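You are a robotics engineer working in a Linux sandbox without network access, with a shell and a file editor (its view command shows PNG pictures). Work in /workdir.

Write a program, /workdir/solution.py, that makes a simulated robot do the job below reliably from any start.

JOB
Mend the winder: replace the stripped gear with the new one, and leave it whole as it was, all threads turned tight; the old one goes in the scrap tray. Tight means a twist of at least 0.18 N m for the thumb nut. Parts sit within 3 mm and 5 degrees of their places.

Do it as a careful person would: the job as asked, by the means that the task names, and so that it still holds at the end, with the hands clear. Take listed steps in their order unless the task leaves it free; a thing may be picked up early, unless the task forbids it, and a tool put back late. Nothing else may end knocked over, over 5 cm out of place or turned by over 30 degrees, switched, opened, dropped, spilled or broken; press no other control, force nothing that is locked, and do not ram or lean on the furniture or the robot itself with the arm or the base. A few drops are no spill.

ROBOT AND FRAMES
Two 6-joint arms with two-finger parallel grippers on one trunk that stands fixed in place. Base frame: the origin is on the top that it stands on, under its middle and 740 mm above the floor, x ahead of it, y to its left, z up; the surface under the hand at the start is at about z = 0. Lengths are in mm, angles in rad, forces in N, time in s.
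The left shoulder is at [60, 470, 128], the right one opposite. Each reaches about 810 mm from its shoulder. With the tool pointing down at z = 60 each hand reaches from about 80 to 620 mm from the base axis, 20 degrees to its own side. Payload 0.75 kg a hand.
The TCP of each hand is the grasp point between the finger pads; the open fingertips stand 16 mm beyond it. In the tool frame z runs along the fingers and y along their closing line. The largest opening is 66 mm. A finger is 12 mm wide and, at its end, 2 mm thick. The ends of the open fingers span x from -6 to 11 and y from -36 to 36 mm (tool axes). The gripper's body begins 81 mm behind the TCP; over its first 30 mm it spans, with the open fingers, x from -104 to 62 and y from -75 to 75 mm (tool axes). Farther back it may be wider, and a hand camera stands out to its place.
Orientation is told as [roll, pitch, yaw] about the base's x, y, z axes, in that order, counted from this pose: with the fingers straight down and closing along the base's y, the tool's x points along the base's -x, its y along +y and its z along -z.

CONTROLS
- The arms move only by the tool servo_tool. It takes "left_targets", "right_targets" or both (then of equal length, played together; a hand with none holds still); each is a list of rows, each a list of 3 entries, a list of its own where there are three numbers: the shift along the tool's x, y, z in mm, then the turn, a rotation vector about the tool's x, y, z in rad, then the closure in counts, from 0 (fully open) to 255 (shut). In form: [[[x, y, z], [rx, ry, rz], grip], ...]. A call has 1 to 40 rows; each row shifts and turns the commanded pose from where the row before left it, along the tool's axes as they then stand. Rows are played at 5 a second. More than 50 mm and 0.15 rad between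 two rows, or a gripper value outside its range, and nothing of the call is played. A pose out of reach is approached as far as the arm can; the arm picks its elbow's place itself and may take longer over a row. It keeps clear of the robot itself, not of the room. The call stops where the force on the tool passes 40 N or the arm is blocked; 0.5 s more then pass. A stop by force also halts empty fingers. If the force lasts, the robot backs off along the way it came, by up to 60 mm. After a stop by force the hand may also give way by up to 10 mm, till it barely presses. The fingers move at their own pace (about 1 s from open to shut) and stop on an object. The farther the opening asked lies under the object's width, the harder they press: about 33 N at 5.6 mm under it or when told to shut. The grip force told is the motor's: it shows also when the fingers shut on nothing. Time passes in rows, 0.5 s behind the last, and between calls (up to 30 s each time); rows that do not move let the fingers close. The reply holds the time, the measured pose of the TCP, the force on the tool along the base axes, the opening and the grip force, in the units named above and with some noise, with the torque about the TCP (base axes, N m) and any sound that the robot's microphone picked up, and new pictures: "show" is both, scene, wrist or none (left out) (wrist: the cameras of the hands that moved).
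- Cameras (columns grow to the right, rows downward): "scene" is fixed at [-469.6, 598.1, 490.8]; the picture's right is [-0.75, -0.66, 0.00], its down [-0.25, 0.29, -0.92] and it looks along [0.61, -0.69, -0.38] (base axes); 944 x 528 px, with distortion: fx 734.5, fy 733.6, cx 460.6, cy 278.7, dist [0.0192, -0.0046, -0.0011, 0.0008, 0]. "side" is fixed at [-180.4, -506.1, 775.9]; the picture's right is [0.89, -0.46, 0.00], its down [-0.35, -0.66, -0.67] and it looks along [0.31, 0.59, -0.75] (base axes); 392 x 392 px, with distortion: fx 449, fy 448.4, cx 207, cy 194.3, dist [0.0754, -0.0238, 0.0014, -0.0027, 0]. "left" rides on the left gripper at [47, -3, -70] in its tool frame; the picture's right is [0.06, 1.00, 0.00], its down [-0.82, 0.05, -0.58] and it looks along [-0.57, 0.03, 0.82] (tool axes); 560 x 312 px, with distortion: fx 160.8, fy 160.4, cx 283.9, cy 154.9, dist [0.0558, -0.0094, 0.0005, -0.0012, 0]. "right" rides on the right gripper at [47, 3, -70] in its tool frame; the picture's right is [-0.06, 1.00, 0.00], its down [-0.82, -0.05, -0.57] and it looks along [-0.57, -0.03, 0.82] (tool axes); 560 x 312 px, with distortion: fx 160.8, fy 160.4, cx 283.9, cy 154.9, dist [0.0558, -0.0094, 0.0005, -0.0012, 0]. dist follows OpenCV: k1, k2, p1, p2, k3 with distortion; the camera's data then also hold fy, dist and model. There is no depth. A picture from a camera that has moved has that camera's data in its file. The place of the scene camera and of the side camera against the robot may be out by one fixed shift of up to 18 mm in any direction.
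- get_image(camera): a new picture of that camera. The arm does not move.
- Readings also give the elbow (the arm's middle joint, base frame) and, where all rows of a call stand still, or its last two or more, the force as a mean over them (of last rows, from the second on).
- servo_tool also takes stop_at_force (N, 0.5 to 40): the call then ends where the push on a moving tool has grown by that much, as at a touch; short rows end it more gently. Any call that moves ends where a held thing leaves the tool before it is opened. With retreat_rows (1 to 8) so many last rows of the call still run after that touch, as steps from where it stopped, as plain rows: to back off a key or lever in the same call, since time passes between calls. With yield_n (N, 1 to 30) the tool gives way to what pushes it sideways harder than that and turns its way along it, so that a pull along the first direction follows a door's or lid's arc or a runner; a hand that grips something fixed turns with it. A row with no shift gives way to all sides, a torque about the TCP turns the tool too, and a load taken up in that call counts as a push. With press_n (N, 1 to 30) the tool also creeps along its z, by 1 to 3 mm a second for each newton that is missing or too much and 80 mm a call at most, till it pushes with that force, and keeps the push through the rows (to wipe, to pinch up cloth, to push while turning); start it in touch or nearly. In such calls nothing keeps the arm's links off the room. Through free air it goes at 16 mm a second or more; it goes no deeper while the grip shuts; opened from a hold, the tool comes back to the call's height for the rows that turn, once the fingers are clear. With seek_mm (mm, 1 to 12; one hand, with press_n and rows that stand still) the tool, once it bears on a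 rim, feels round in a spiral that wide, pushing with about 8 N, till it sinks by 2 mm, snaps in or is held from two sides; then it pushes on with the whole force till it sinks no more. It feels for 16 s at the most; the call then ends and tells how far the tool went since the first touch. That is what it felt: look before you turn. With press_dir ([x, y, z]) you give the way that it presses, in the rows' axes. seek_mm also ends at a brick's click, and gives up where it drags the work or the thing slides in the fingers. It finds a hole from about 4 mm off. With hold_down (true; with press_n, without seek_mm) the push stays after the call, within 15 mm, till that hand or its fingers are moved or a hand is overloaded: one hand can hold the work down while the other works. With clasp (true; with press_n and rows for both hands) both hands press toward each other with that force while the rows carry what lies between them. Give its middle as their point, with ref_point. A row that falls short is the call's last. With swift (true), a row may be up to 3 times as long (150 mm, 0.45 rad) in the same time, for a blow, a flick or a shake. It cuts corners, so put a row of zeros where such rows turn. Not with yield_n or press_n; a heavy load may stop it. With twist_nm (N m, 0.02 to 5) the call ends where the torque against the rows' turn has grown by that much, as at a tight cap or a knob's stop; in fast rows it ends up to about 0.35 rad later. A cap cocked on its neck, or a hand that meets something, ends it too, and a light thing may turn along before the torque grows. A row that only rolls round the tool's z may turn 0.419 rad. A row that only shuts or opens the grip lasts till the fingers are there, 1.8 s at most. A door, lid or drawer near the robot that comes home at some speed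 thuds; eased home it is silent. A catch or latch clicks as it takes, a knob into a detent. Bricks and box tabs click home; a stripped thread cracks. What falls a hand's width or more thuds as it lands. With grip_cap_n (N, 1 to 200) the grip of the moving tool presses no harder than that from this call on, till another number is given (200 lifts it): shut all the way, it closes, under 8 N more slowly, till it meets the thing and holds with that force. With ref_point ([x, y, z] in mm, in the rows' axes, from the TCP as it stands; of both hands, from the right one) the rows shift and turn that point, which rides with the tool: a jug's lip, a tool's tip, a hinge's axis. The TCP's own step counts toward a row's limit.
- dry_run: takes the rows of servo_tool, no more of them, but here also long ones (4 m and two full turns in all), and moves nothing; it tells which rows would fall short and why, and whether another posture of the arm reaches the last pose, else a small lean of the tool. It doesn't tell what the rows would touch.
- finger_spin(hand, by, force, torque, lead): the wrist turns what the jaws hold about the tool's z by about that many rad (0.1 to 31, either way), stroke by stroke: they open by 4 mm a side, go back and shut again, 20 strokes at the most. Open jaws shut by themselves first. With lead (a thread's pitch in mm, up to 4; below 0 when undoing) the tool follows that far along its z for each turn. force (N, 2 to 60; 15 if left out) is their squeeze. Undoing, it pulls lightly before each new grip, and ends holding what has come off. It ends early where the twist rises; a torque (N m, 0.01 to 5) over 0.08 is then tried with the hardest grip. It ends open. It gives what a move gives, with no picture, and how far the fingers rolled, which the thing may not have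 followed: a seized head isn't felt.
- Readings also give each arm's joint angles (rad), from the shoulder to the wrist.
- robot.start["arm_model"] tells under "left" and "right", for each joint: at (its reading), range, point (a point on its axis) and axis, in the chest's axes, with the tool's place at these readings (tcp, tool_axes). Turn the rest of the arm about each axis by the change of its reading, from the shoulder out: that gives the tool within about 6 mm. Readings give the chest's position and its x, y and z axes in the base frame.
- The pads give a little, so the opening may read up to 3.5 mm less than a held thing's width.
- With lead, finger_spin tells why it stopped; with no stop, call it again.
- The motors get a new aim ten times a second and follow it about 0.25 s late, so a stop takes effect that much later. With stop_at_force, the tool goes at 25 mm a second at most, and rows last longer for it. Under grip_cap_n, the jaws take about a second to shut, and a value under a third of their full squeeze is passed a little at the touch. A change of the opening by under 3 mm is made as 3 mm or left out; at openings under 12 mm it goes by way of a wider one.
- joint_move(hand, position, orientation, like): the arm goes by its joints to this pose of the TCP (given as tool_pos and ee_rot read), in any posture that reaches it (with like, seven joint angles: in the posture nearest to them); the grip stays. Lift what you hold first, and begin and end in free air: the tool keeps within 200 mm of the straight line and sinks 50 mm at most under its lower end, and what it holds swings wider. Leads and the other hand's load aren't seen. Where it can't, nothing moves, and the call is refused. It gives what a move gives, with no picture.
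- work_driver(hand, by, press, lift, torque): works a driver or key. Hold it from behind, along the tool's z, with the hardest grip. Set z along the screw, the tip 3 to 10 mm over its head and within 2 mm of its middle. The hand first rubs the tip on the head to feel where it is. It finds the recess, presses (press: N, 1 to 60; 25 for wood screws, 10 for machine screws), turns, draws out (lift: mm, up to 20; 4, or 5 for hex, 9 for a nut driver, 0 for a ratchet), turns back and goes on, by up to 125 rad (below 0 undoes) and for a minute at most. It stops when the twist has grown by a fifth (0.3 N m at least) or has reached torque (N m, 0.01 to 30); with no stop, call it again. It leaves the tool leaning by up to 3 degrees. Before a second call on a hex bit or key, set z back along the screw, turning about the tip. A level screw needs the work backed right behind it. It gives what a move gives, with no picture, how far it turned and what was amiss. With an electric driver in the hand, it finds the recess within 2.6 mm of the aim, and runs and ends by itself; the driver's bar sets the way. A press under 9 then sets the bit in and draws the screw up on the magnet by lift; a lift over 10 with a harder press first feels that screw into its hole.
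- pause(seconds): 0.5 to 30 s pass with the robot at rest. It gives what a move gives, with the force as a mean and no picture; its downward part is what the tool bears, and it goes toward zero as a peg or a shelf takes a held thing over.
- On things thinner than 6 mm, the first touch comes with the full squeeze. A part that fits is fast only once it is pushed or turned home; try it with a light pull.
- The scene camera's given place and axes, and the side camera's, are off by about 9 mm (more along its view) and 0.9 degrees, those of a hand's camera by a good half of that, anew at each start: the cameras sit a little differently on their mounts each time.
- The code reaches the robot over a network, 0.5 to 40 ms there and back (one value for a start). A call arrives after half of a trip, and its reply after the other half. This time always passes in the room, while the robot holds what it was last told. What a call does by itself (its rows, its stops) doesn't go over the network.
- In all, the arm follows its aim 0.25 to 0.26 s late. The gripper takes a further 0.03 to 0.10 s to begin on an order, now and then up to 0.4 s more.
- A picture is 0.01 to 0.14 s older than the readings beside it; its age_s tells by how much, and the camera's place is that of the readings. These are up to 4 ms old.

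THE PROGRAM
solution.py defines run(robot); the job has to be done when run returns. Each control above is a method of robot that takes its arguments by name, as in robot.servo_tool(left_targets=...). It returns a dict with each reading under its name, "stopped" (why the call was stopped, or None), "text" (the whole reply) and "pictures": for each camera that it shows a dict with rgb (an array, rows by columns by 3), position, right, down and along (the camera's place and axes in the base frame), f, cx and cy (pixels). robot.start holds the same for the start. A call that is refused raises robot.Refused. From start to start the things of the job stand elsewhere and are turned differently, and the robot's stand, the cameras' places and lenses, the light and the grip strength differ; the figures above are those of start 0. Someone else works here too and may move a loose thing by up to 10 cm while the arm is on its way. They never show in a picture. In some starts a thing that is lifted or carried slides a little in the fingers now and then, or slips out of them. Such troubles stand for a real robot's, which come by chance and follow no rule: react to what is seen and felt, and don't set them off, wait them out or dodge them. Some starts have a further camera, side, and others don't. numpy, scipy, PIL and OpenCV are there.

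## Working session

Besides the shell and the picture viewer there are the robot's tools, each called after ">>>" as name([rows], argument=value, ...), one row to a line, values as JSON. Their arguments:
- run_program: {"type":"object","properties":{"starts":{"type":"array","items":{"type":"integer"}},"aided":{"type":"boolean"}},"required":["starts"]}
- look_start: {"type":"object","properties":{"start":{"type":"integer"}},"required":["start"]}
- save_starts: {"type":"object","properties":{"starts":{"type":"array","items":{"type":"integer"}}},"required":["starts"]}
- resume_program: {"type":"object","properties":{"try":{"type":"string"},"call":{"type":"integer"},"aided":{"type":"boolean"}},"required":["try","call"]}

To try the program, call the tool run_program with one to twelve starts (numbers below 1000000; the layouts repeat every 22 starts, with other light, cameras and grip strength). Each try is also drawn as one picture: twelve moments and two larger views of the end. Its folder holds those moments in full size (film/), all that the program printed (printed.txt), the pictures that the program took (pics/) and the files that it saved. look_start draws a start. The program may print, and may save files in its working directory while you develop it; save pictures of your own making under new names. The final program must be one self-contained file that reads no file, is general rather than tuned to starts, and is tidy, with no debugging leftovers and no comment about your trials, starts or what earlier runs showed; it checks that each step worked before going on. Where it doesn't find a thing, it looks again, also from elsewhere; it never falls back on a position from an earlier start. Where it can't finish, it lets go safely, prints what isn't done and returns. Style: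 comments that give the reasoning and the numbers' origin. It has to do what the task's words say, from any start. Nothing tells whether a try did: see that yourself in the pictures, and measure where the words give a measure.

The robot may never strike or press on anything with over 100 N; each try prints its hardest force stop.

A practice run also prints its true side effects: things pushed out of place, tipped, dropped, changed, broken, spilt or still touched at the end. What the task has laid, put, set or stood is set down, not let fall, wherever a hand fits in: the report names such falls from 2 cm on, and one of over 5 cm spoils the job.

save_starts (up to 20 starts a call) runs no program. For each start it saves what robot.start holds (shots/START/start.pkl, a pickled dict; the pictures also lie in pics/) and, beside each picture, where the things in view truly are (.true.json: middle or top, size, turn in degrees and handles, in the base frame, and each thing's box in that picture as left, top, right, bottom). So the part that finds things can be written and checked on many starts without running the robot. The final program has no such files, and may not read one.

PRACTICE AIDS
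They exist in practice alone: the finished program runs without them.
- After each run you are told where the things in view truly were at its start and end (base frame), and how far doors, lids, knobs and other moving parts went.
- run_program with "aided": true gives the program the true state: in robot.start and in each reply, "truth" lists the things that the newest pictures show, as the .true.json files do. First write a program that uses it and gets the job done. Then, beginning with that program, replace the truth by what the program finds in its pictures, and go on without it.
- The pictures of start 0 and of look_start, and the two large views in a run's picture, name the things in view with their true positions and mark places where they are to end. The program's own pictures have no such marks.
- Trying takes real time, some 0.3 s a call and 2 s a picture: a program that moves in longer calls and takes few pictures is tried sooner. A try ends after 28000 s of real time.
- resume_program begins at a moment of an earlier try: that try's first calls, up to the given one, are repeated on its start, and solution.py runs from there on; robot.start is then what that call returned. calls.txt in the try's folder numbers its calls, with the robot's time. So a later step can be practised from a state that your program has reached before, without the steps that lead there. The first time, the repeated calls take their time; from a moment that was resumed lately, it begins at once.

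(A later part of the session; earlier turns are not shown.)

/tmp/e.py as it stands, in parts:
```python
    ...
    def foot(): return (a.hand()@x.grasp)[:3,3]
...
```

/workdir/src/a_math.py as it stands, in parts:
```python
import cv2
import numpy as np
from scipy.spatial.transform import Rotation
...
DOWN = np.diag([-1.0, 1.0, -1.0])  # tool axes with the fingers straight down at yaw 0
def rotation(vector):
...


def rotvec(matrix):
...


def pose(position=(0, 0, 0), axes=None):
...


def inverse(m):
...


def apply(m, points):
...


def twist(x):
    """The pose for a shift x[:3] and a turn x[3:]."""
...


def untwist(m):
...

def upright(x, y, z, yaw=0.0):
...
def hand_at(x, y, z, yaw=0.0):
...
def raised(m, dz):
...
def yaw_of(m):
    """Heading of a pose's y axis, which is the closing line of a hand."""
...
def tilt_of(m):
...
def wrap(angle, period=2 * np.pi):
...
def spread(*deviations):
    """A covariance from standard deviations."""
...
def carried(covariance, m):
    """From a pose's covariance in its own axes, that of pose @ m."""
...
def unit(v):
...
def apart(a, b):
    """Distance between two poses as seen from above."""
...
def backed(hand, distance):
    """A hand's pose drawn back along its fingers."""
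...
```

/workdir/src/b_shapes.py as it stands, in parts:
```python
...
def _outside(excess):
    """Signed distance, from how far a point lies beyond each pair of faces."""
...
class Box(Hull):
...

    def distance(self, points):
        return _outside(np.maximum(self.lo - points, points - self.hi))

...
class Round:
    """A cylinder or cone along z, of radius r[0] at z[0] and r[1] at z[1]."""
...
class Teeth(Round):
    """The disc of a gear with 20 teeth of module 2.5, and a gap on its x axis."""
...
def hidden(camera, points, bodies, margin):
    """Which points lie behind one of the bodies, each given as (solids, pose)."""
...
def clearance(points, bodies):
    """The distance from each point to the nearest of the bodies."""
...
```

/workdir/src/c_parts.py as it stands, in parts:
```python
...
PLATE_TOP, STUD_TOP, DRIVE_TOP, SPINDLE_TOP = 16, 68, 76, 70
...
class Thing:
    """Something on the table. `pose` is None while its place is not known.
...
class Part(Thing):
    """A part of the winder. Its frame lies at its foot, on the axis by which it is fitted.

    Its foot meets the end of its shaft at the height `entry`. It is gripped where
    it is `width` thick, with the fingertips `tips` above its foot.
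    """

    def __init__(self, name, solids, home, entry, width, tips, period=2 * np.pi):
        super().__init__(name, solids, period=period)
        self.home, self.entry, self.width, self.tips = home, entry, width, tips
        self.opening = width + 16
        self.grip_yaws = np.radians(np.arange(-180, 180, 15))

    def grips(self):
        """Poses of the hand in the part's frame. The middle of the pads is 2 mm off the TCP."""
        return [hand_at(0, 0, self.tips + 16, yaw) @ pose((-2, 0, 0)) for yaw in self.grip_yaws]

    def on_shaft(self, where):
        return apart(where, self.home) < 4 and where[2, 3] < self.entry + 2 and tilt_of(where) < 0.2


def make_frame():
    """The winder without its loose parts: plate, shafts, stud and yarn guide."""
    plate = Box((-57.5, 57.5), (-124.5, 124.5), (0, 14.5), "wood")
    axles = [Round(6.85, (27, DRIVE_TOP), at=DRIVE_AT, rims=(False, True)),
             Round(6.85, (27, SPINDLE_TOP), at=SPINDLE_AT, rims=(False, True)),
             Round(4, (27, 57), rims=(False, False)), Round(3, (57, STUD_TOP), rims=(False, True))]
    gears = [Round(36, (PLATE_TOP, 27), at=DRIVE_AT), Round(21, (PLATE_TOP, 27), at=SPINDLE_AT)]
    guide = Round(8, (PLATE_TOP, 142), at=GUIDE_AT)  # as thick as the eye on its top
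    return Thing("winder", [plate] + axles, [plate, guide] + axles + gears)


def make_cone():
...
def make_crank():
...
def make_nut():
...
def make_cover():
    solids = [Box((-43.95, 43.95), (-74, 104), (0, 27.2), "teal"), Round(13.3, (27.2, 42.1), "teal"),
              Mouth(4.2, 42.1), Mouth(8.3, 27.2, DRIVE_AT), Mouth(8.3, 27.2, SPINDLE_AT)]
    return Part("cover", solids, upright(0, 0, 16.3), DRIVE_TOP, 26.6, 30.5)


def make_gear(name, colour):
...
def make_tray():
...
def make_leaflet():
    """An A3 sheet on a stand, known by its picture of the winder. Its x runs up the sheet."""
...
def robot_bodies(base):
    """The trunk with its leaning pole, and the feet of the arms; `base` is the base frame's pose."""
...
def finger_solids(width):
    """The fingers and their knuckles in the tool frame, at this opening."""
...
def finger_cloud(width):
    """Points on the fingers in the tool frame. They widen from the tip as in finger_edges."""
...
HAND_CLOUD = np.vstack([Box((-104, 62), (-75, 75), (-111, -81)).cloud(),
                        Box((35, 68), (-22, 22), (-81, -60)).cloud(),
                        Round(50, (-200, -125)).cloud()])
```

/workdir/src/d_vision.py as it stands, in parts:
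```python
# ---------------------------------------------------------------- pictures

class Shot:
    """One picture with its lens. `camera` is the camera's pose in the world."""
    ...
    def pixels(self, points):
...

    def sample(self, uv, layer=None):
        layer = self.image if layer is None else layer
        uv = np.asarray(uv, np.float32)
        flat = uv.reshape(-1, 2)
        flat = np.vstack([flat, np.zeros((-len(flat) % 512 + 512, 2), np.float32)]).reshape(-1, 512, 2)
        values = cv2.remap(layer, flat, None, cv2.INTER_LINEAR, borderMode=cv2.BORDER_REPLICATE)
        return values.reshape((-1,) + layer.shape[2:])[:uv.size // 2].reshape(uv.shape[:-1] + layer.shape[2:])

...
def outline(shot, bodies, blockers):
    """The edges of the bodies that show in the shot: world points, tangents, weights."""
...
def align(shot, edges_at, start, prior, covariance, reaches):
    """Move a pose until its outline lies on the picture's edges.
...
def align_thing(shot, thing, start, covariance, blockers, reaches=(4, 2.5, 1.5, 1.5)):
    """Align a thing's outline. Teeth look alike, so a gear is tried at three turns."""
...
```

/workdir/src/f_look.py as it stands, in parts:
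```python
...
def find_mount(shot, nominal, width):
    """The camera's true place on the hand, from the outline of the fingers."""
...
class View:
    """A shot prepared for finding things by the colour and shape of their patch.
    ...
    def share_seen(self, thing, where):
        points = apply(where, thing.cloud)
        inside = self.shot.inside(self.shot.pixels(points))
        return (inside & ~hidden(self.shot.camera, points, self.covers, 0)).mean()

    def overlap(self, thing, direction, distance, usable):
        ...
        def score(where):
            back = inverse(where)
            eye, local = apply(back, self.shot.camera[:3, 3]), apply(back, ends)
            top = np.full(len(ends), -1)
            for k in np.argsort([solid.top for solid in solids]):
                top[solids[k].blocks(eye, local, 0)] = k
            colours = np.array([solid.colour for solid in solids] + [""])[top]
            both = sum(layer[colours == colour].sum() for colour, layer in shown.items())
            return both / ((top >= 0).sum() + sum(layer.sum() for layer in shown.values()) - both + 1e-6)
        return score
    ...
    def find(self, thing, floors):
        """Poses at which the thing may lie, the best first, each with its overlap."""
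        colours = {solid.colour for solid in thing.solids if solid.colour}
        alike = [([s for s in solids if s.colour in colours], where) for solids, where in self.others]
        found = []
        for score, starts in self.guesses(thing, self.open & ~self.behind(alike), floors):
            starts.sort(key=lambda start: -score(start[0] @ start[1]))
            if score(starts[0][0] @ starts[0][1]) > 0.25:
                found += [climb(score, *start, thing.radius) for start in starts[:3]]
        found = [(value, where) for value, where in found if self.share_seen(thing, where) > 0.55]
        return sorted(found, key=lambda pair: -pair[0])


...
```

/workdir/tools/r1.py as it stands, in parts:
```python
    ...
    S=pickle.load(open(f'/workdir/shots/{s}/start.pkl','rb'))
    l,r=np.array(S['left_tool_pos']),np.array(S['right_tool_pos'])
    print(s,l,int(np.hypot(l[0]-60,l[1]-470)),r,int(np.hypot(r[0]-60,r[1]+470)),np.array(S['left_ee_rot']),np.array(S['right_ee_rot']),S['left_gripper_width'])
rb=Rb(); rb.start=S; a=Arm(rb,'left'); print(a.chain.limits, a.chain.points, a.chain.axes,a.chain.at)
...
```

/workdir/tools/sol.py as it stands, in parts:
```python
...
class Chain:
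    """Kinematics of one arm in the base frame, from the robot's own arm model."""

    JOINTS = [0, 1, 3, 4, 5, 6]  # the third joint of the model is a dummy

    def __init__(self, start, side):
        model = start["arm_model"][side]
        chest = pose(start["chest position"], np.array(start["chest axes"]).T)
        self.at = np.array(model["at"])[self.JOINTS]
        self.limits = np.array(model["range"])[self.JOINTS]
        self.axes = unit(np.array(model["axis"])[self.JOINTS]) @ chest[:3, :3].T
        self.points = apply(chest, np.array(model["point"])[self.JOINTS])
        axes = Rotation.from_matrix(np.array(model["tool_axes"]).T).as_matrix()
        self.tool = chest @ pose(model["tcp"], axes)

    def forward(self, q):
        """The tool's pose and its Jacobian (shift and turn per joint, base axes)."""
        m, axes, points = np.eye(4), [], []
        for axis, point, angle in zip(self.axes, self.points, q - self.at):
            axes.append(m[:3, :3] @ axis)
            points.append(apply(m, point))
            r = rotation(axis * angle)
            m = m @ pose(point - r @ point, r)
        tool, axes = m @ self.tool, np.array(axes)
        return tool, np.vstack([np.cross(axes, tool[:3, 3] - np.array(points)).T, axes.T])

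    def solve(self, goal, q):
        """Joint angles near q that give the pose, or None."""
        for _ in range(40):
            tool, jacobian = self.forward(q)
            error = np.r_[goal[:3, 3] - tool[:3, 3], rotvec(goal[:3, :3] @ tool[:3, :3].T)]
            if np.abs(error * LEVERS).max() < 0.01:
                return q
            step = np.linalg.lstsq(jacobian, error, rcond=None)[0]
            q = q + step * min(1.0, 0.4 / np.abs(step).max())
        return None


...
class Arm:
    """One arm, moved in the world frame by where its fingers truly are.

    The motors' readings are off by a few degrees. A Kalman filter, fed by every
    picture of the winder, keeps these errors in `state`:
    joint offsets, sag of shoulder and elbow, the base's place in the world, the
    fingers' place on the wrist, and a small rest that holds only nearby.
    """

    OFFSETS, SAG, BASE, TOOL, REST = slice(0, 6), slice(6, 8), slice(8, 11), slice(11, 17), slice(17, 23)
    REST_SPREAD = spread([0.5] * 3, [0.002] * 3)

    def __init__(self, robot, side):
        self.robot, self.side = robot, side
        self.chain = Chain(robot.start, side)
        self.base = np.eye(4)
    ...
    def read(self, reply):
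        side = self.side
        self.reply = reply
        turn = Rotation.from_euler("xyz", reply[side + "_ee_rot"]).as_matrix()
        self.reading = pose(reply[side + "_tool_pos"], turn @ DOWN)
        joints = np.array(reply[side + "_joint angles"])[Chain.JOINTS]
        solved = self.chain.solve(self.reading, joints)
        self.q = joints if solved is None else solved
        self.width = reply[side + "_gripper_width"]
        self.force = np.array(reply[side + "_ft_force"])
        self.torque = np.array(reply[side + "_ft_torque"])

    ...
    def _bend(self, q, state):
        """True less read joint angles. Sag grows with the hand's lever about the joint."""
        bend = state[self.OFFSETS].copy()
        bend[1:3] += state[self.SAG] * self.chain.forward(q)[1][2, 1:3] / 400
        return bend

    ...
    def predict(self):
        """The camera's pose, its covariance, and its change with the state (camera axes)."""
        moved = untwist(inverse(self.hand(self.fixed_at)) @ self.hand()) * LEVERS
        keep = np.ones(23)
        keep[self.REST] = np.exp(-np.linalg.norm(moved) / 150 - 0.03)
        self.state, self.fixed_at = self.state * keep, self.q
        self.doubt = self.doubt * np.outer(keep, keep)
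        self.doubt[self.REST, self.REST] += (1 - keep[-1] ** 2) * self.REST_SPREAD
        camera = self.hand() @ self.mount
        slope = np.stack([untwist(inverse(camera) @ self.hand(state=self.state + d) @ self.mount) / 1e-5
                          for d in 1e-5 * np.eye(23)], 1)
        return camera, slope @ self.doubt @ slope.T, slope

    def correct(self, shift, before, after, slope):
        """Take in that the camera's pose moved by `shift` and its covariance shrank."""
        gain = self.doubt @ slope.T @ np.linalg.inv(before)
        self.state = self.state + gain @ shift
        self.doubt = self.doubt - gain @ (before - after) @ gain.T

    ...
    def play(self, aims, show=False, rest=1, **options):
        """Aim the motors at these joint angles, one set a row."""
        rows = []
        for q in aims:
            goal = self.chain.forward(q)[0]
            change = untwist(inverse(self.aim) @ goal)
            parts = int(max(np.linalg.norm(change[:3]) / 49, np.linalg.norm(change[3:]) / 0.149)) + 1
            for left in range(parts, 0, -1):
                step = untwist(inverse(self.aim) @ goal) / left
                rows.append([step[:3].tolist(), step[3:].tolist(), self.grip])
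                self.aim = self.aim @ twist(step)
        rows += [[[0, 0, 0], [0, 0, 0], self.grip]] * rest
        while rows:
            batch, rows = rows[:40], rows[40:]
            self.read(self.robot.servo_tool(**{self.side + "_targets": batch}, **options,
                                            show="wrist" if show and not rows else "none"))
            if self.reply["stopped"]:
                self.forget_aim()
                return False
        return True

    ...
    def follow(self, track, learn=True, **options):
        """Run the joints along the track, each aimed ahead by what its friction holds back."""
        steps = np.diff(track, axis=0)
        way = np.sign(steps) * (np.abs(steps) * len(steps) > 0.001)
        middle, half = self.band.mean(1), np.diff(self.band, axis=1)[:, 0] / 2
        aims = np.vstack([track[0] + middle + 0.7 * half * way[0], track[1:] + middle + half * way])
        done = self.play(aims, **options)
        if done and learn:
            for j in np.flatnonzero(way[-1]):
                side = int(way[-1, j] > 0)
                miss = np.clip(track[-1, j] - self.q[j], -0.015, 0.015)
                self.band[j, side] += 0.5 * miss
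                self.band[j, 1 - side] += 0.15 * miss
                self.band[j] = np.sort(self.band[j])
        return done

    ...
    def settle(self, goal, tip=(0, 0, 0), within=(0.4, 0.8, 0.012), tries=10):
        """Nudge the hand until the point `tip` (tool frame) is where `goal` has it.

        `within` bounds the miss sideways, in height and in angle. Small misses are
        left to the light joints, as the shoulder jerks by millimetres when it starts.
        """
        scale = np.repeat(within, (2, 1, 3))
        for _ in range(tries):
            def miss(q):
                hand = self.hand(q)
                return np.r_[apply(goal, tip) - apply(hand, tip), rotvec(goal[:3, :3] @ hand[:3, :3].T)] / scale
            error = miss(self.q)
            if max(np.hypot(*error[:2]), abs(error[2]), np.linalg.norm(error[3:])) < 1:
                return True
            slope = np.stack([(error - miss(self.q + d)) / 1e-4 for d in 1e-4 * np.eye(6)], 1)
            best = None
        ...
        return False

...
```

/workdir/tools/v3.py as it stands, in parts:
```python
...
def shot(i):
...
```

View /tmp/a.png

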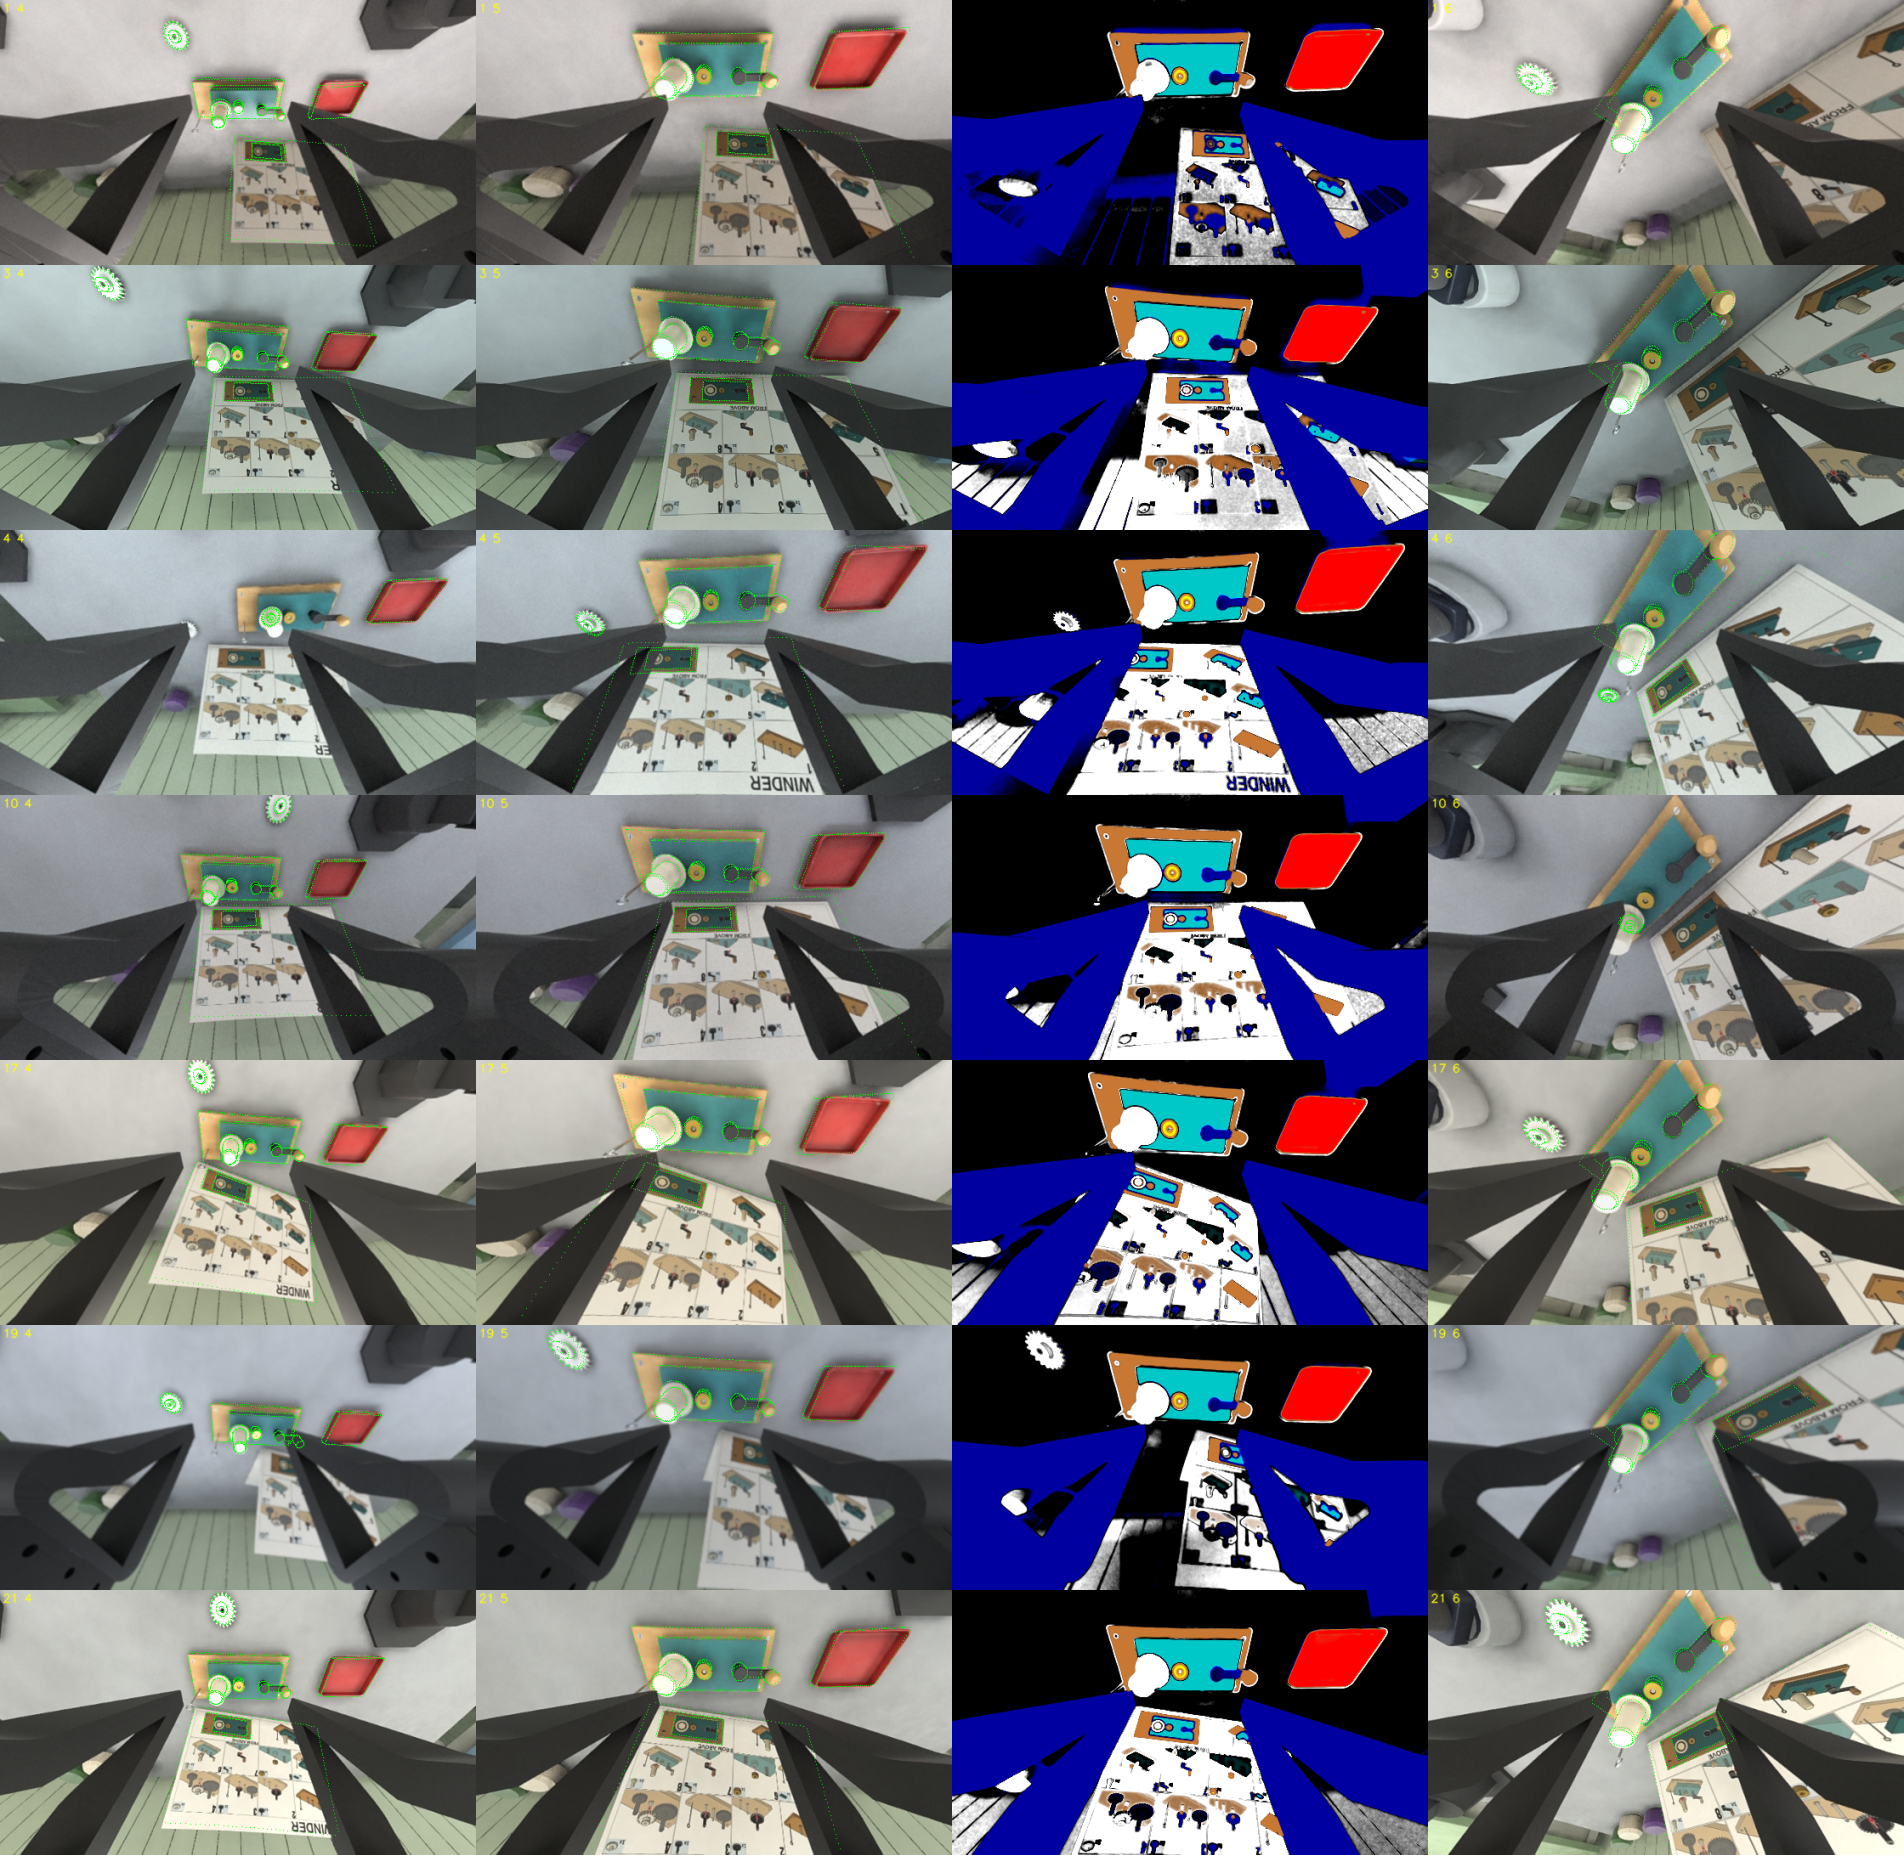

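```bash
cd /workdir
python3 - <<'E'
p='/workdir/src/f_look.py'; s=open(p).read()
s=s.replace('''            return both / ((top >= 0).sum() + sum(layer.sum() for layer in shown.values()) - both + 1e-6)''','''            return both / ((top >= 0).sum() + shown[thing.colour][top < 0].sum() + 1e-6)''')
s=s.replace("if self.share_seen(thing, where) > 0.55]","if self.share_seen(thing, where) > 0.4]")
s=s.replace('''        points = apply(where, thing.cloud)
        inside = self.shot.inside(self.shot.pixels(points))
        return (inside & ~hidden(self.shot.camera, points, self.covers, 0)).mean()
''','''        return self.shot.shows(apply(where, thing.cloud), self.covers).mean()
''')
open(p,'w').write(s)
p='/workdir/src/d_vision.py'; s=open(p).read()
s=s.replace('''    def sample(self, uv, layer=None):''','''    def shows(self, points, blockers):
        return self.inside(self.pixels(points)) & ~hidden(self.camera, points, blockers, 0)

    def sample(self, uv, layer=None):''')
open(p,'w').write(s)
p='/workdir/src/b_shapes.py'; s=open(p).read()
s=s.replace('''    def distance(self, points):
        return _outside(np.maximum(self.lo''','''    def moved(self, shift):
        return Box(*np.c_[self.lo + shift, self.hi + shift], self.colour)

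    def distance(self, points):
        return _outside(np.maximum(self.lo''')
s=s.replace('''    def distance(self, points):
        p = points - self.centre''','''    def moved(self, shift):
        return Round(self.r, self.z + shift[2], self.colour, self.centre[:2] + shift[:2])

    def distance(self, points):
        p = points - self.centre''')
open(p,'w').write(s)
p='/workdir/src/c_parts.py'; s=open(p).read()
s=s.replace('''    return Thing("winder", [plate] + axles, [plate, guide] + axles + gears)''','''    board = Box((-57.5, 57.5), (-124.5, 124.5), (0, PLATE_TOP))
    return Thing("winder", [plate] + axles, [board, guide] + axles + gears)''')
s=s.replace('''    plate = Box((-57.5, 57.5), (-124.5, 124.5), (0, 14.5), "wood")
''','''    plate = Box((-57.5, 57.5), (-124.5, 124.5), (0, 14.5), "wood")  # its outline lies under a chamfer
''')
s=s.replace('''    Its foot meets the end of its shaft at the height `entry`. It is gripped where
    it is `width` thick, with the fingertips `tips` above its foot.''','''    Its foot is free of the shafts above the height `free`, and its bore meets them at
    `entry`. It is gripped where it is `width` thick, the fingertips `tips` above its foot.''')
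s=s.replace("self.home, self.entry, self.width, self.tips = home, entry, width, tips","self.home, self.width, self.tips = home, width, tips\n        self.free = self.entry = free")
s=s.replace("def __init__(self, name, solids, home, entry, width","def __init__(self, name, solids, home, free, width")
s=s.replace('''    return Part("cover", solids, upright(0, 0, 16.3), DRIVE_TOP, 26.6, 30.5)''','''    cover = Part("cover", solids, upright(0, 0, 16.3), DRIVE_TOP, 26.6, 30.5)
    cover.entry = DRIVE_TOP - 23  # it is hollow up to its lid
    return cover''')
open(p,'w').write(s)
E
cat > src/e_arm.py <<'E'
# ---------------------------------------------------------------- arms

LEVERS = np.array([1, 1, 1, 100, 100, 100.0])  # makes turns comparable with shifts, in mm
STILL = [[0, 0, 0], [0, 0, 0]]


class Mishap(Exception):
    """Something did not go as planned; the step can be tried again."""


class Failure(Exception):
    """The job cannot be finished."""


class Chain:
    """Kinematics of one arm in the base frame, from the robot's own arm model."""

    JOINTS = [0, 1, 3, 4, 5, 6]  # the third joint of the model is a dummy

    def __init__(self, start, side):
        model = start["arm_model"][side]
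        chest = pose(start["chest position"], np.array(start["chest axes"]).T)
        self.at = np.array(model["at"])[self.JOINTS]
        self.limits = np.array(model["range"])[self.JOINTS]
        self.axes = unit(np.array(model["axis"])[self.JOINTS]) @ chest[:3, :3].T
        self.points = apply(chest, np.array(model["point"])[self.JOINTS])
        axes = Rotation.from_matrix(np.array(model["tool_axes"]).T).as_matrix()
        self.tool = chest @ pose(model["tcp"], axes)
        self.shoulder = self.points[1]
        self.roll_sign = -np.sign(self.axes[0, 2])  # the hand's yaw is this times (last - first joint)

    def forward(self, q):
        """The tool's pose and its Jacobian (shift and turn per joint, base axes)."""
        m, axes, points = np.eye(4), [], []
        for axis, point, angle in zip(self.axes, self.points, q - self.at):
            axes.append(m[:3, :3] @ axis)
            points.append(apply(m, point))
            r = rotation(axis * angle)
            m = m @ pose(point - r @ point, r)
        tool, axes = m @ self.tool, np.array(axes)
        return tool, np.vstack([np.cross(axes, tool[:3, 3] - np.array(points)).T, axes.T])

    def solve(self, goal, q):
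        """Joint angles near q that give the pose, or None."""
        for _ in range(25):
            tool, jacobian = self.forward(q)
            error = np.r_[goal[:3, 3] - tool[:3, 3], rotvec(goal[:3, :3] @ tool[:3, :3].T)]
            if np.abs(error * LEVERS).max() < 0.01:
                return q
            step = np.linalg.lstsq(jacobian, error, rcond=None)[0]
            q = q + step * min(1.0, 0.4 / np.abs(step).max())
        return None

    def usual(self, goal):
        """A first guess for a pose: the arm turned towards it, the elbow up."""
        x, y = goal[:2, 3] - self.shoulder[:2]
        swing = -self.roll_sign * np.arctan2(y, x)
        return np.array([swing, 0.4, 1.5, 0, 1.3, wrap(swing + self.roll_sign * yaw_of(goal))])


class Arm:
    """One arm, moved in the world frame by where its fingers truly are.

    The motors' readings are off by a few degrees. A Kalman filter, fed by every
    picture of the winder, keeps these errors in `state`: joint offsets, sag of
    shoulder and elbow, the base's place in the world, the fingers' place on the
    wrist, and a small rest that holds only nearby.
    """

    OFFSETS, SAG, BASE, TOOL, REST = slice(0, 6), slice(6, 8), slice(8, 11), slice(11, 17), slice(17, 23)
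    REST_SPREAD = spread([0.5] * 3, [0.002] * 3)
    JERK = np.array([1.0, 1.5, 1.5, 1.2, 1.2, 1.5]) / 1000  # scatter of where each joint stops, rad

    def __init__(self, robot, side):
        self.robot, self.side = robot, side
        self.chain = Chain(robot.start, side)
        self.base = np.eye(4)  # first guess of the base frame's pose in the world
        self.state = np.zeros(23)
        self.doubt = spread([0.015, 0.02, 0.02, 0.05, 0.04, 0.05], [0.02] * 2, [30, 30, 0.1],
                            [0.8] * 3, [0.004] * 3, [0.5] * 3, [0.002] * 3)
        # Friction holds a joint this far from its aim after a move down or up; refined as it moves.
        self.band = np.array([[-4, 4], [-24, 5], [-12, 8], [-3, 3], [-7, 7], [-6, 5]]) / 1000
        self.grip, self.sounds = 0, []
        self.held = self.grasp = None  # the part in the fingers, and its pose in the tool frame
        self.read(robot.start)
        self.aim, self.fixed_at = self.reading, self.q
        self.lens = Shot(robot.start["pictures"][side])
        self.mount, _ = find_mount(self.lens, inverse(self.reading) @ self.lens.told, self.width)

    def read(self, reply):
        side = self.side
        self.reply = reply
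        turn = Rotation.from_euler("xyz", reply[side + "_ee_rot"]).as_matrix()
        self.reading = pose(reply[side + "_tool_pos"], turn @ DOWN)
        joints = np.array(reply[side + "_joint angles"])[Chain.JOINTS]
        solved = self.chain.solve(self.reading, joints)  # the pose is told more finely than the joints
        self.q = joints if solved is None else solved
        self.width = reply[side + "_gripper_width"]
        self.force = np.array(reply[side + "_ft_force"])
        self.torque = np.array(reply[side + "_ft_torque"])
        if reply.get("heard"):
            self.sounds.append(reply["heard"])

    def picture(self):
        """The hand camera's picture: that of the last move if it brought one."""
        pictures = self.reply.pop("pictures", None) or self.robot.get_image(camera=self.side)["pictures"]
        return Shot(pictures[self.side])

    # ------------------------------------------------------------ where the hand is

    def _bend(self, q, state):
        """True less read joint angles. Sag grows with the hand's lever about the joint."""
        bend = state[self.OFFSETS].copy()
        bend[1:3] += state[self.SAG] * self.chain.forward(q)[1][2, 1:3] / 400
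        return bend

    def ends(self, state):
        """The base frame in the world, and the fingers in the wrist's tool frame."""
        x, y, yaw = state[self.BASE]
        return upright(x, y, 0, yaw) @ self.base, twist(state[self.TOOL] + state[self.REST])

    def hand(self, q=None, state=None):
        q, state = self.q if q is None else q, self.state if state is None else state
        base, tool = self.ends(state)
        return base @ self.chain.forward(q + self._bend(q, state))[0] @ tool

    def load(self):
        """The pose of the held part."""
        return self.hand() @ self.grasp

    def joints_for(self, goal, near=None):
        """The readings at which the hand truly has this pose, or None."""
        base, tool = self.ends(self.state)
        goal = inverse(base) @ goal @ inverse(tool)
        q = self.chain.solve(goal, self.chain.usual(goal) if near is None else near + self._bend(near, self.state))
        if q is None:
            return None
        q = q - self._bend(q - self._bend(q, self.state), self.state)
        return q if near is not None else np.r_[q[:5], wrap(q[5])]

    def reaches(self, goal, elbow=0.65):
        """Whether the pose is within the joints' ranges with the elbow still bent this much."""
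        q = self.joints_for(goal)
        low, high = self.chain.limits.T
        return q is not None and q[2] > elbow and bool(((q > low + 0.05) & (q < high - 0.05)).all())

    def predict(self):
        """The camera's pose, its covariance, and its change with the state (camera axes)."""
        moved = untwist(inverse(self.hand(self.fixed_at)) @ self.hand()) * LEVERS
        keep = np.ones(23)
        keep[self.REST] = np.exp(-np.linalg.norm(moved) / 150 - 0.03)
        self.state, self.fixed_at = self.state * keep, self.q
        self.doubt = self.doubt * np.outer(keep, keep)
        self.doubt[self.REST, self.REST] += (1 - keep[-1] ** 2) * self.REST_SPREAD
        camera = self.hand() @ self.mount
        slope = np.stack([untwist(inverse(camera) @ self.hand(state=self.state + d) @ self.mount) / 1e-5
                          for d in 1e-5 * np.eye(23)], 1)
        return camera, slope @ self.doubt @ slope.T, slope

    def correct(self, shift, before, after, slope):
        """Take in that the camera's pose moved by `shift` and its covariance shrank."""
        gain = self.doubt @ slope.T @ np.linalg.inv(before)
        self.state = self.state + gain @ shift
        self.doubt = self.doubt - gain @ (before - after) @ gain.T

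    # ------------------------------------------------------------ moving

    def holds(self):
        """The pads give by up to 3.5 mm, and a part may sit off their middle."""
        return self.held is not None and self.width > self.held.width - 7

    def send(self, steps, show=False, may_stop=False, **options):
        """Play rows of shift and turn. Tells whether they all ran."""
        for first in range(0, len(steps), 40):
            rows = [step + [self.grip] for step in steps[first:first + 40]]
            last = first + 40 >= len(steps)
            self.read(self.robot.servo_tool(**{self.side + "_targets": rows}, **options,
                                            show="wrist" if show and last else "none"))
            stopped = self.reply["stopped"]
            if stopped:
                self.aim = self.reading  # as the robot has it after any stop
            if self.held and not self.holds():
                raise Mishap(f"the {self.held.name} slipped out of the fingers")
            if stopped and not may_stop:
                raise Mishap(stopped)
            if stopped:
                return False
        return True

    def sync(self):
        """Make the robot aim at where the hand is, so that the aim is known. For free air only."""
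        self.read(self.robot.joint_move(hand=self.side, position=self.reply[self.side + "_tool_pos"],
                                        orientation=self.reply[self.side + "_ee_rot"],
                                        like=self.reply[self.side + "_joint angles"]))
        self.aim = self.reading

    def play(self, aims, rest=1, **options):
        """Aim the motors at these joint angles, one set a row, then wait for `rest` rows."""
        steps = []
        for q in aims:
            goal = self.chain.forward(q)[0]
            change = untwist(inverse(self.aim) @ goal)
            parts = int(max(np.linalg.norm(change[:3]) / 48, np.linalg.norm(change[3:]) / 0.148)) + 1
            for left in range(parts, 0, -1):
                step = untwist(inverse(self.aim) @ goal) / left
                steps.append([step[:3].tolist(), step[3:].tolist()])
                self.aim = self.aim @ twist(step)
        return self.send(steps + [STILL] * rest, **options)

    def line(self, start, goal, step):
        """Poses along a straight line, easing in and out, turning the way that the wrist allows."""
        ends = [self.joints_for(m) for m in (start, goal)]
        if any(q is None for q in ends):
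            raise Mishap("a pose is out of reach")
        allowed = self.chain.roll_sign * ((ends[1] - ends[0]) @ [-1, 0, 0, 0, 0, 1])
        swing = allowed + wrap(yaw_of(goal) - yaw_of(start) - allowed)
        shift = goal[:3, 3] - start[:3, 3]
        lean = rotvec(start[:3, :3].T @ rotation((0, 0, -swing)) @ goal[:3, :3])
        n = int(max(np.linalg.norm(shift) / step, np.hypot(swing, np.linalg.norm(lean)) / 0.12)) + 1
        pace = np.minimum(1, 0.5 + 0.5 * np.minimum(np.arange(n + 1), np.arange(n + 1)[::-1]))
        return [pose(start[:3, 3] + shift * f, rotation((0, 0, swing * f)) @ start[:3, :3] @ rotation(lean * f))
                for f in np.cumsum(pace)[int(n == 1):] / pace.sum()]

    def follow(self, track, learn=True, **options):
        """Run the joints along the track, each aimed ahead by what its friction holds back."""
        steps = np.diff(track, axis=0)
        way = np.sign(steps) * (np.abs(steps) * len(steps) > 0.001)
        middle, half = self.band.mean(1), np.diff(self.band, axis=1)[:, 0] / 2
        aims = np.vstack([track[0] + middle + 0.7 * half * way[0], track[1:] + middle + half * way])
        done = self.play(aims, **options)
        if done and learn:
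            for j in np.flatnonzero(way[-1]):
                side = int(way[-1, j] > 0)
                miss = np.clip(track[-1, j] - self.q[j], -0.015, 0.015)
                self.band[j, side] += 0.5 * miss
                self.band[j, 1 - side] += 0.15 * miss
                self.band[j] = np.sort(self.band[j])
        return done

    def move(self, *goals, step=30, **options):
        """Go through the poses in straight lines, `step` mm a row."""
        here, track = self.hand(), [self.q]
        for goal in goals:
            for between in self.line(here, goal, step):
                track.append(self.joints_for(between, track[-1]))
                if track[-1] is None:
                    raise Mishap("a pose is out of reach")
            here = goal
        return self.follow(np.array(track), **options)

    def settle(self, goal, within, tip=(0, 0, 0), tries=5):
        """Nudge the hand until the point `tip` (tool frame) is where `goal` has it.

        `within` bounds the miss sideways, in height and in angle. Small misses are
        left to the light joints, as the shoulder jerks by millimetres when it starts.
        Returns the last miss as a share of these bounds.
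        """
        scale = np.repeat(within, (2, 1, 3))

        def miss(q):
            hand = self.hand(q)
            return np.r_[apply(goal, tip) - apply(hand, tip), rotvec(goal[:3, :3] @ hand[:3, :3].T)] / scale

        for left in range(tries, -1, -1):
            error = miss(self.q)
            worst = max(np.hypot(*error[:2]), abs(error[2]), np.linalg.norm(error[3:]))
            if worst < 1 or not left:
                return worst
            slope = np.stack([(error - miss(self.q + d)) / 1e-4 for d in 1e-4 * np.eye(6)], 1)
            choices = []
            for use in map(np.array, itertools.product((True, False), repeat=6)):
                if use.any():
                    change = np.zeros(6)
                    change[use] = np.linalg.lstsq(slope[:, use], error, rcond=None)[0]
                    scatter = ((slope * self.JERK)[:, use] ** 2).sum()
                    choices.append((((error - slope @ change) ** 2).sum() + scatter, change))
            self.follow(np.array([self.q, self.q + min(choices, key=lambda c: c[0])[1]]), rest=0)

    def relax(self):
        """Stop pressing: aim each joint at the middle of its friction."""
        self.play([self.q + self.band.mean(1)], rest=0)

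    def roll(self, angle, step=0.3, **options):
        """Turn the last joint alone; counter-clockwise from above if the angle is positive."""
        rows = int(abs(angle) / step) + 1
        self.aim = self.aim @ upright(0, 0, 0, -angle)
        return self.send([[[0, 0, 0], [0, 0, -angle / rows]]] * rows, **options)

    def open(self, width):
        """Set the opening in mm; the fingers go there with the next move."""
        self.grip = int(np.clip(round(255 * (1 - width / 66)), 0, 255))

    def move_fingers(self, width, **options):
        self.open(width)
        self.send([STILL], **options)


E
cat > src/g_scene.py <<'E'
# ---------------------------------------------------------------- what is known, and what is seen

RESTING = spread([5, 5, 1.5], [0.015, 0.015, 0.1])  # how far a thing may be from where its patch put it
ON_SHAFT = spread([0.3, 0.3, 4], [0.015, 0.015, 0.08])
SLIDING = spread([1.5, 0.4, 1.5], [0.01, 0.05, 0.04])  # a part between the pads, about their middle
PADS = pose((2, 0, 11))
GOOD_MATCH = 0.45  # share of an outline that has to lie on edges; chance gives about a quarter


class Scene:
    """The things on the table, in the world frame."""

    def __init__(self):
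        self.frame, self.tray, self.leaflet = make_frame(), make_tray(), make_leaflet()
        self.cone, self.crank, self.nut, self.cover = make_cone(), make_crank(), make_nut(), make_cover()
        self.old_gear, self.new_gear = make_gear("stripped gear", "yellow"), make_gear("new gear", "white")
        self.outer = [self.cover, self.nut, self.crank, self.cone]
        self.things = [self.frame, self.tray, self.leaflet, self.old_gear, self.new_gear] + self.outer
        self.whole = Thing("winder", [solid.moved(part.home[:3, 3]) for part in self.outer
                                      for solid in part.solids if solid.colour] + self.frame.solids[:1])
        self.base = np.eye(4)

    def place_winder(self):
        self.frame.pose, self.old_gear.pose = np.eye(4), self.old_gear.home
        self.frame.landmark = True
        for part in self.outer:
            part.pose, part.landmark = part.home, True

    def known(self, *without):
        return [thing for thing in self.things if thing.pose is not None and thing not in without]

    def obstacles(self, *without):
        return robot_bodies(self.base) + [(thing.bulk, thing.pose) for thing in self.known(*without)]

    def blockers(self, arm, *without):
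        """What may hide something from this arm's camera."""
        bodies = [(finger_solids(arm.width), arm.hand())]
        if arm.held and arm.held not in without:
            bodies.append((arm.held.bulk, arm.load()))
        return bodies + [(thing.solids, thing.pose) for thing in self.known(*without)]

    def floor_at(self, point, thing):
        """The height of what lies under a point."""
        tops = [solid.top + other.pose[2, 3] for other in self.known(thing, self.leaflet) for solid in other.bulk
                if solid.distance(np.r_[apply(inverse(other.pose), point)[:2], solid.top]) < 0.1]
        return max(tops, default=0.0)

    def floors(self, thing):
        """A function that lists the heights and places at which a line of sight may meet the thing."""
        def on_table(point_at):
            return [(0.0, point_at(0.0))]

        def anywhere(point_at):
            heights = {round(self.floor_at(point_at(z), thing), 1) for z in range(0, 70, 5)}
            spots = [(z, point_at(z)) for z in heights if abs(self.floor_at(point_at(z), thing) - z) < 1]
            return spots + [(z, thing.home[:3, 3]) for z in np.arange(thing.home[2, 3], thing.entry + 2, 3)
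                            if apart(pose(point_at(z)), thing.home) < 5 + thing.radius / 5]
        return anywhere if isinstance(thing, Part) and thing.last_seen is not None else on_table

    def view(self, shot, arm, thing, hand=None):
        """The shot made ready to look for the thing in it."""
        covers = [(finger_solids(arm.width), arm.hand() if hand is None else hand)] + robot_bodies(self.base)
        if self.leaflet in self.known(thing):
            covers.append((self.leaflet.bulk, self.leaflet.pose))
        return View(shot, covers, [(other.solids, other.pose) for other in self.known(thing, self.leaflet)])

    def fix(self, arm, shot, rough=False):
        """Correct the arm's idea of itself by the winder's outline. Tells whether that showed."""
        camera, before, slope = arm.predict()
        shot.camera = start = camera
        landmarks = [thing for thing in self.known() if thing.landmark]
        if rough:
            found = View(shot, self.blockers(arm, *self.things), []).find(self.whole, self.floors(self.whole))
            if not found or found[0][0] < 0.5:
                return False
            start = found[0][1] @ camera
        blockers = self.blockers(arm, *landmarks)

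        # The camera is held still and the winder moved instead: `where` is the camera, moved along.
        def edges_at(where):
            shift = where @ inverse(camera)
            return outline(shot, [(thing.solids, shift @ thing.pose) for thing in landmarks], blockers)

        wide = (8, 5) if rough or np.trace(before[:3, :3]) > 9 else ()
        fit = align(shot, edges_at, start, camera, before, wide + (4, 2.5, 1.5, 1.5))
        if fit.match > GOOD_MATCH and fit.count > 25:
            arm.correct(untwist(inverse(fit.pose) @ camera), before, fit.covariance, slope)
            shot.camera = arm.hand() @ arm.mount
            return True
        return False

    def track(self, arm, shot, thing):
        """Refine a thing's pose where it is thought to be. Tells whether it is there."""
        rest = pose(axes=rotation((0, 0, -yaw_of(thing.pose))) @ thing.pose[:3, :3])
        on_shaft = isinstance(thing, Part) and thing.on_shaft(thing.pose)
        start = upright(*thing.home[:2, 3], thing.pose[2, 3], yaw_of(thing.pose)) if on_shaft else thing.pose
        fit = align_thing(shot, thing, start, ON_SHAFT if on_shaft else carried(RESTING, rest),
                          self.blockers(arm, thing))
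        if fit.match > GOOD_MATCH:
            thing.pose = thing.last_seen = fit.pose
        return fit.match > GOOD_MATCH

    def locate(self, arm, shot, thing):
        """Find a thing anywhere in a shot, by its patch and then by its outline."""
        before = thing.pose
        for overlap, where in self.view(shot, arm, thing).find(thing, self.floors(thing))[:3]:
            if thing.period == 0 and before is not None and tilt_of(where) < 0.1:
                where = upright(*where[:3, 3], yaw_of(before))  # a round part is put back turned as it was
            thing.pose = where
            if overlap > 0.5 and self.track(arm, shot, thing):
                return True
        thing.pose = before
        return False

    def check_grasp(self, arm, shot):
        """Measure how the held part sits in the fingers; it may have slid."""
        part, hand = arm.held, arm.hand()
        doubt = carried(SLIDING, inverse(PADS) @ arm.grasp)

        def fit_after(slide):
            start = hand @ PADS @ twist(np.array(slide, float)) @ inverse(PADS) @ arm.grasp
            return align_thing(shot, part, start, doubt, [(finger_solids(arm.width), hand)])

        fit = fit_after(np.zeros(6))
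        if fit.match < 0.6:
            wider = [fit_after((x, 0, z, 0, pitch, 0))
                     for x in (-4, 0, 4) for z in (-4, 0, 4, 8) for pitch in (-0.2, 0, 0.2)]
            fit = max([fit] + wider, key=lambda f: f.match + 0.08 * (f is fit))
        if fit.match > GOOD_MATCH:
            arm.grasp = inverse(hand) @ fit.pose


E
cat > src/h_plan.py <<'E'
# ---------------------------------------------------------------- planning

HOVER = 55  # the hand looks at a part from this far before it grips it


def room(scene, hands, opening, *without):
    """The least clearance of the fingers and of the hand's body at these poses."""
    bodies, gaps = scene.obstacles(*without), []
    for cloud in (finger_cloud(opening), HAND_CLOUD):
        points = np.vstack([apply(hand, cloud) for hand in hands])
        gaps.append(clearance(points, bodies).min() if points[:, 2].min() > 1 else 0.0)
    return gaps


def merit(scene, arm, hand, opening, *without):
    """How good a pose is to come down to: roomy, and with the wrist well inside its range."""
    if not (arm.reaches(hand) and arm.reaches(backed(hand, HOVER), elbow=0.5)):
        return -np.inf
    fingers, body = room(scene, [backed(hand, d) for d in (0, 15, 35, HOVER)], opening, *without)
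    if min(fingers, body) < 1.5:
        return -np.inf
    facing = abs(wrap(yaw_of(inverse(scene.base) @ hand)))
    return min(fingers, 10) + 0.4 * min(body, 25) - 0.5 * facing - 5 * max(0, abs(arm.joints_for(hand)[5]) - 2.4)


def turns_of(part, target):
    """The poses that do as well as the target: a gear meshes again after each tooth."""
    count = 20 if part.period == Teeth.PITCH else 1
    return [target @ upright(0, 0, 0, k * part.period) for k in range(count)]


def choose_grip(scene, arm, part, target):
    """The best pose in which to grip a part that is to go to `target` (None: anywhere), and its merit."""
    grips = part.grips()
    merits = np.array([merit(scene, arm, part.pose @ grip, part.opening, part) for grip in grips])
    if target is not None and merits.max() > -np.inf:
        there = np.array([merit(scene, arm, target @ grip, part.opening, part, *scene.above(part)) for grip in grips])
        merits += there.max() if part.period == Teeth.PITCH or part is scene.nut else there
    return grips[merits.argmax()], merits.max()


def choose_turn(scene, arm, targets):
    """Of several targets for the held part, the one that suits the hand best."""
    merits = [merit(scene, arm, target @ inverse(arm.grasp), arm.held.opening) for target in targets]
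    if max(merits) == -np.inf:
        raise Mishap(f"there is no room to put the {arm.held.name} there")
    return targets[int(np.argmax(merits))]


def choose_spot(scene, arms, part, grasp, near, reserved):
    """A bare place near `near` at which all these arms can set the part down and take it up.

    Only the table between the robot and the winder's far side is used: the
    robot's own feet stand on it, and the survey has seen the rest.
    """
    far = apply(inverse(scene.base), (0, 0, 0))[0] + 60
    grid = np.stack(np.meshgrid(np.arange(0, far, 10), np.arange(-450, 451, 10), [0]), -1).reshape(-1, 3)
    grid = apply(scene.base, grid)
    rest, bodies, choices = part.rests[0], scene.obstacles(part) + reserved, []
    cloud = apply(rest, part.cloud)
    cloud = cloud[np.unique((cloud[:, :2] / 12).round(), axis=0, return_index=True)[1]] * [1, 1, 0] + [0, 0, 8]
    for yaw in (0, np.pi / 2, -np.pi / 2, np.pi) if part.period > Teeth.PITCH else (0,):
        points = grid[:, None] + apply(upright(0, 0, 0, yaw), cloud)
        gap = clearance(points, bodies).min(1)
        on_table = apply(inverse(scene.base), points)[..., 0].min(1) > -45
        cost = np.linalg.norm(grid - near * [1, 1, 0], axis=1) + 6 * np.maximum(0, 32 - gap) + 25 * abs(yaw)
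        choices += [(cost[k], upright(*grid[k], yaw) @ rest) for k in np.flatnonzero((gap > 8) & on_table)]
    for _, spot in sorted(choices, key=lambda choice: choice[0]):
        if all(apart(inverse(scene.base) @ spot, pose(arm.chain.shoulder)) < 540 for arm in arms):
            hands = [spot @ inverse(grasp)] if part.period > Teeth.PITCH or part is scene.cone else \
                [spot @ grip for grip in part.grips()[::3]]
            if all(any(merit(scene, arm, hand, part.opening, part) > 11 for hand in hands) for arm in arms):
                return spot
    raise Failure(f"there is no free place for the {part.name}")


def choose_route(scene, arm, goal):
    """Poses that lead to the goal clear of everything, as low as may be: what slips should not fall far."""
    here, bodies = arm.hand(), scene.obstacles()
    cloud = [finger_cloud(max(arm.width, 66 * (1 - arm.grip / 255))), HAND_CLOUD]
    cloud = np.vstack(cloud + ([apply(arm.grasp, arm.held.cloud)] if arm.held else []))

    def gap(poses):
        points = np.vstack([apply(m, cloud) for m in poses])
        return min(clearance(points, bodies).min(), points[:, 2].min())

    def lifted(m, z):
        return raised(m, max(0, z - m[2, 3]))

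    wanted = min(13, gap([here, goal]) - 1)
    corners = [pose((a[0, 3], b[1, 3], 0), m[:3, :3]) for a, b in ((here, goal), (goal, here)) for m in (here, goal)]
    for z in np.arange(min(here[2, 3], goal[2, 3]), 345, 12):
        for via in [[]] + [[lifted(corner, z)] for corner in corners]:
            stops = [here] + [lifted(here, z)] + via + [lifted(goal, z), goal]
            stops = [here] + [b for a, b in zip(stops, stops[1:]) if np.abs(a - b).max() > 1e-6]
            if all(arm.reaches(m, elbow=0.4) for m in stops[1:]) and \
                    all(gap(arm.line(a, b, 12)) > wanted for a, b in zip(stops, stops[1:])):
                return stops[1:]
    raise Mishap("no clear way leads there")


def choose_viewpoint(scene, arm, points, height, yaws):
    """A pose at this height, at one of these yaws, from which the camera sees most of the points."""
    middle, shoulder = points.mean(0), apply(scene.base, arm.chain.shoulder)
    inwards = unit((shoulder - middle) * [1, 1, 0])
    choices = []
    for yaw in yaws:
        for back in range(0, 400, 20):
            hand = hand_at(*(middle + back * inwards)[:2], height, yaw + yaw_of(scene.base)) @ pose((height / 12, 0, 0))
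            if arm.reaches(hand) and min(room(scene, [hand], 66)) > 20:
                arm.lens.camera = hand @ arm.mount
                choices.append((arm.lens.shows(points, [(finger_solids(66), hand)]).mean(), hand))
                break
    return max(choices, key=lambda choice: choice[0])[1] if choices else None


def roll_range(scene, arm, hand, opening, *without):
    """How far the hand can turn clockwise (below 0) and counter-clockwise from this pose."""
    roll, ends = arm.joints_for(hand)[5], []
    for way in (-0.1, 0.1):
        turn = 0.0
        while abs(roll + arm.chain.roll_sign * (turn + way)) < 2.75:
            fingers, body = room(scene, [hand @ upright(0, 0, 0, -turn - way)], opening, *without)
            if fingers < 2 or body < 8:
                break
            turn += way
        ends.append(turn)
    return ends


E
python3 - <<'E'
p='/workdir/src/a_math.py'; s=open(p).read()
s=s.replace("import cv2\n","import itertools\n\nimport cv2\n",1)
open(p,'w').write(s)
p='/workdir/src/h_plan.py'; s=open(p).read()
s=s.replace(", part, *scene.above(part)) for grip",", part) for grip")
open(p,'w').write(s)
E
```

```text
(no output)
```

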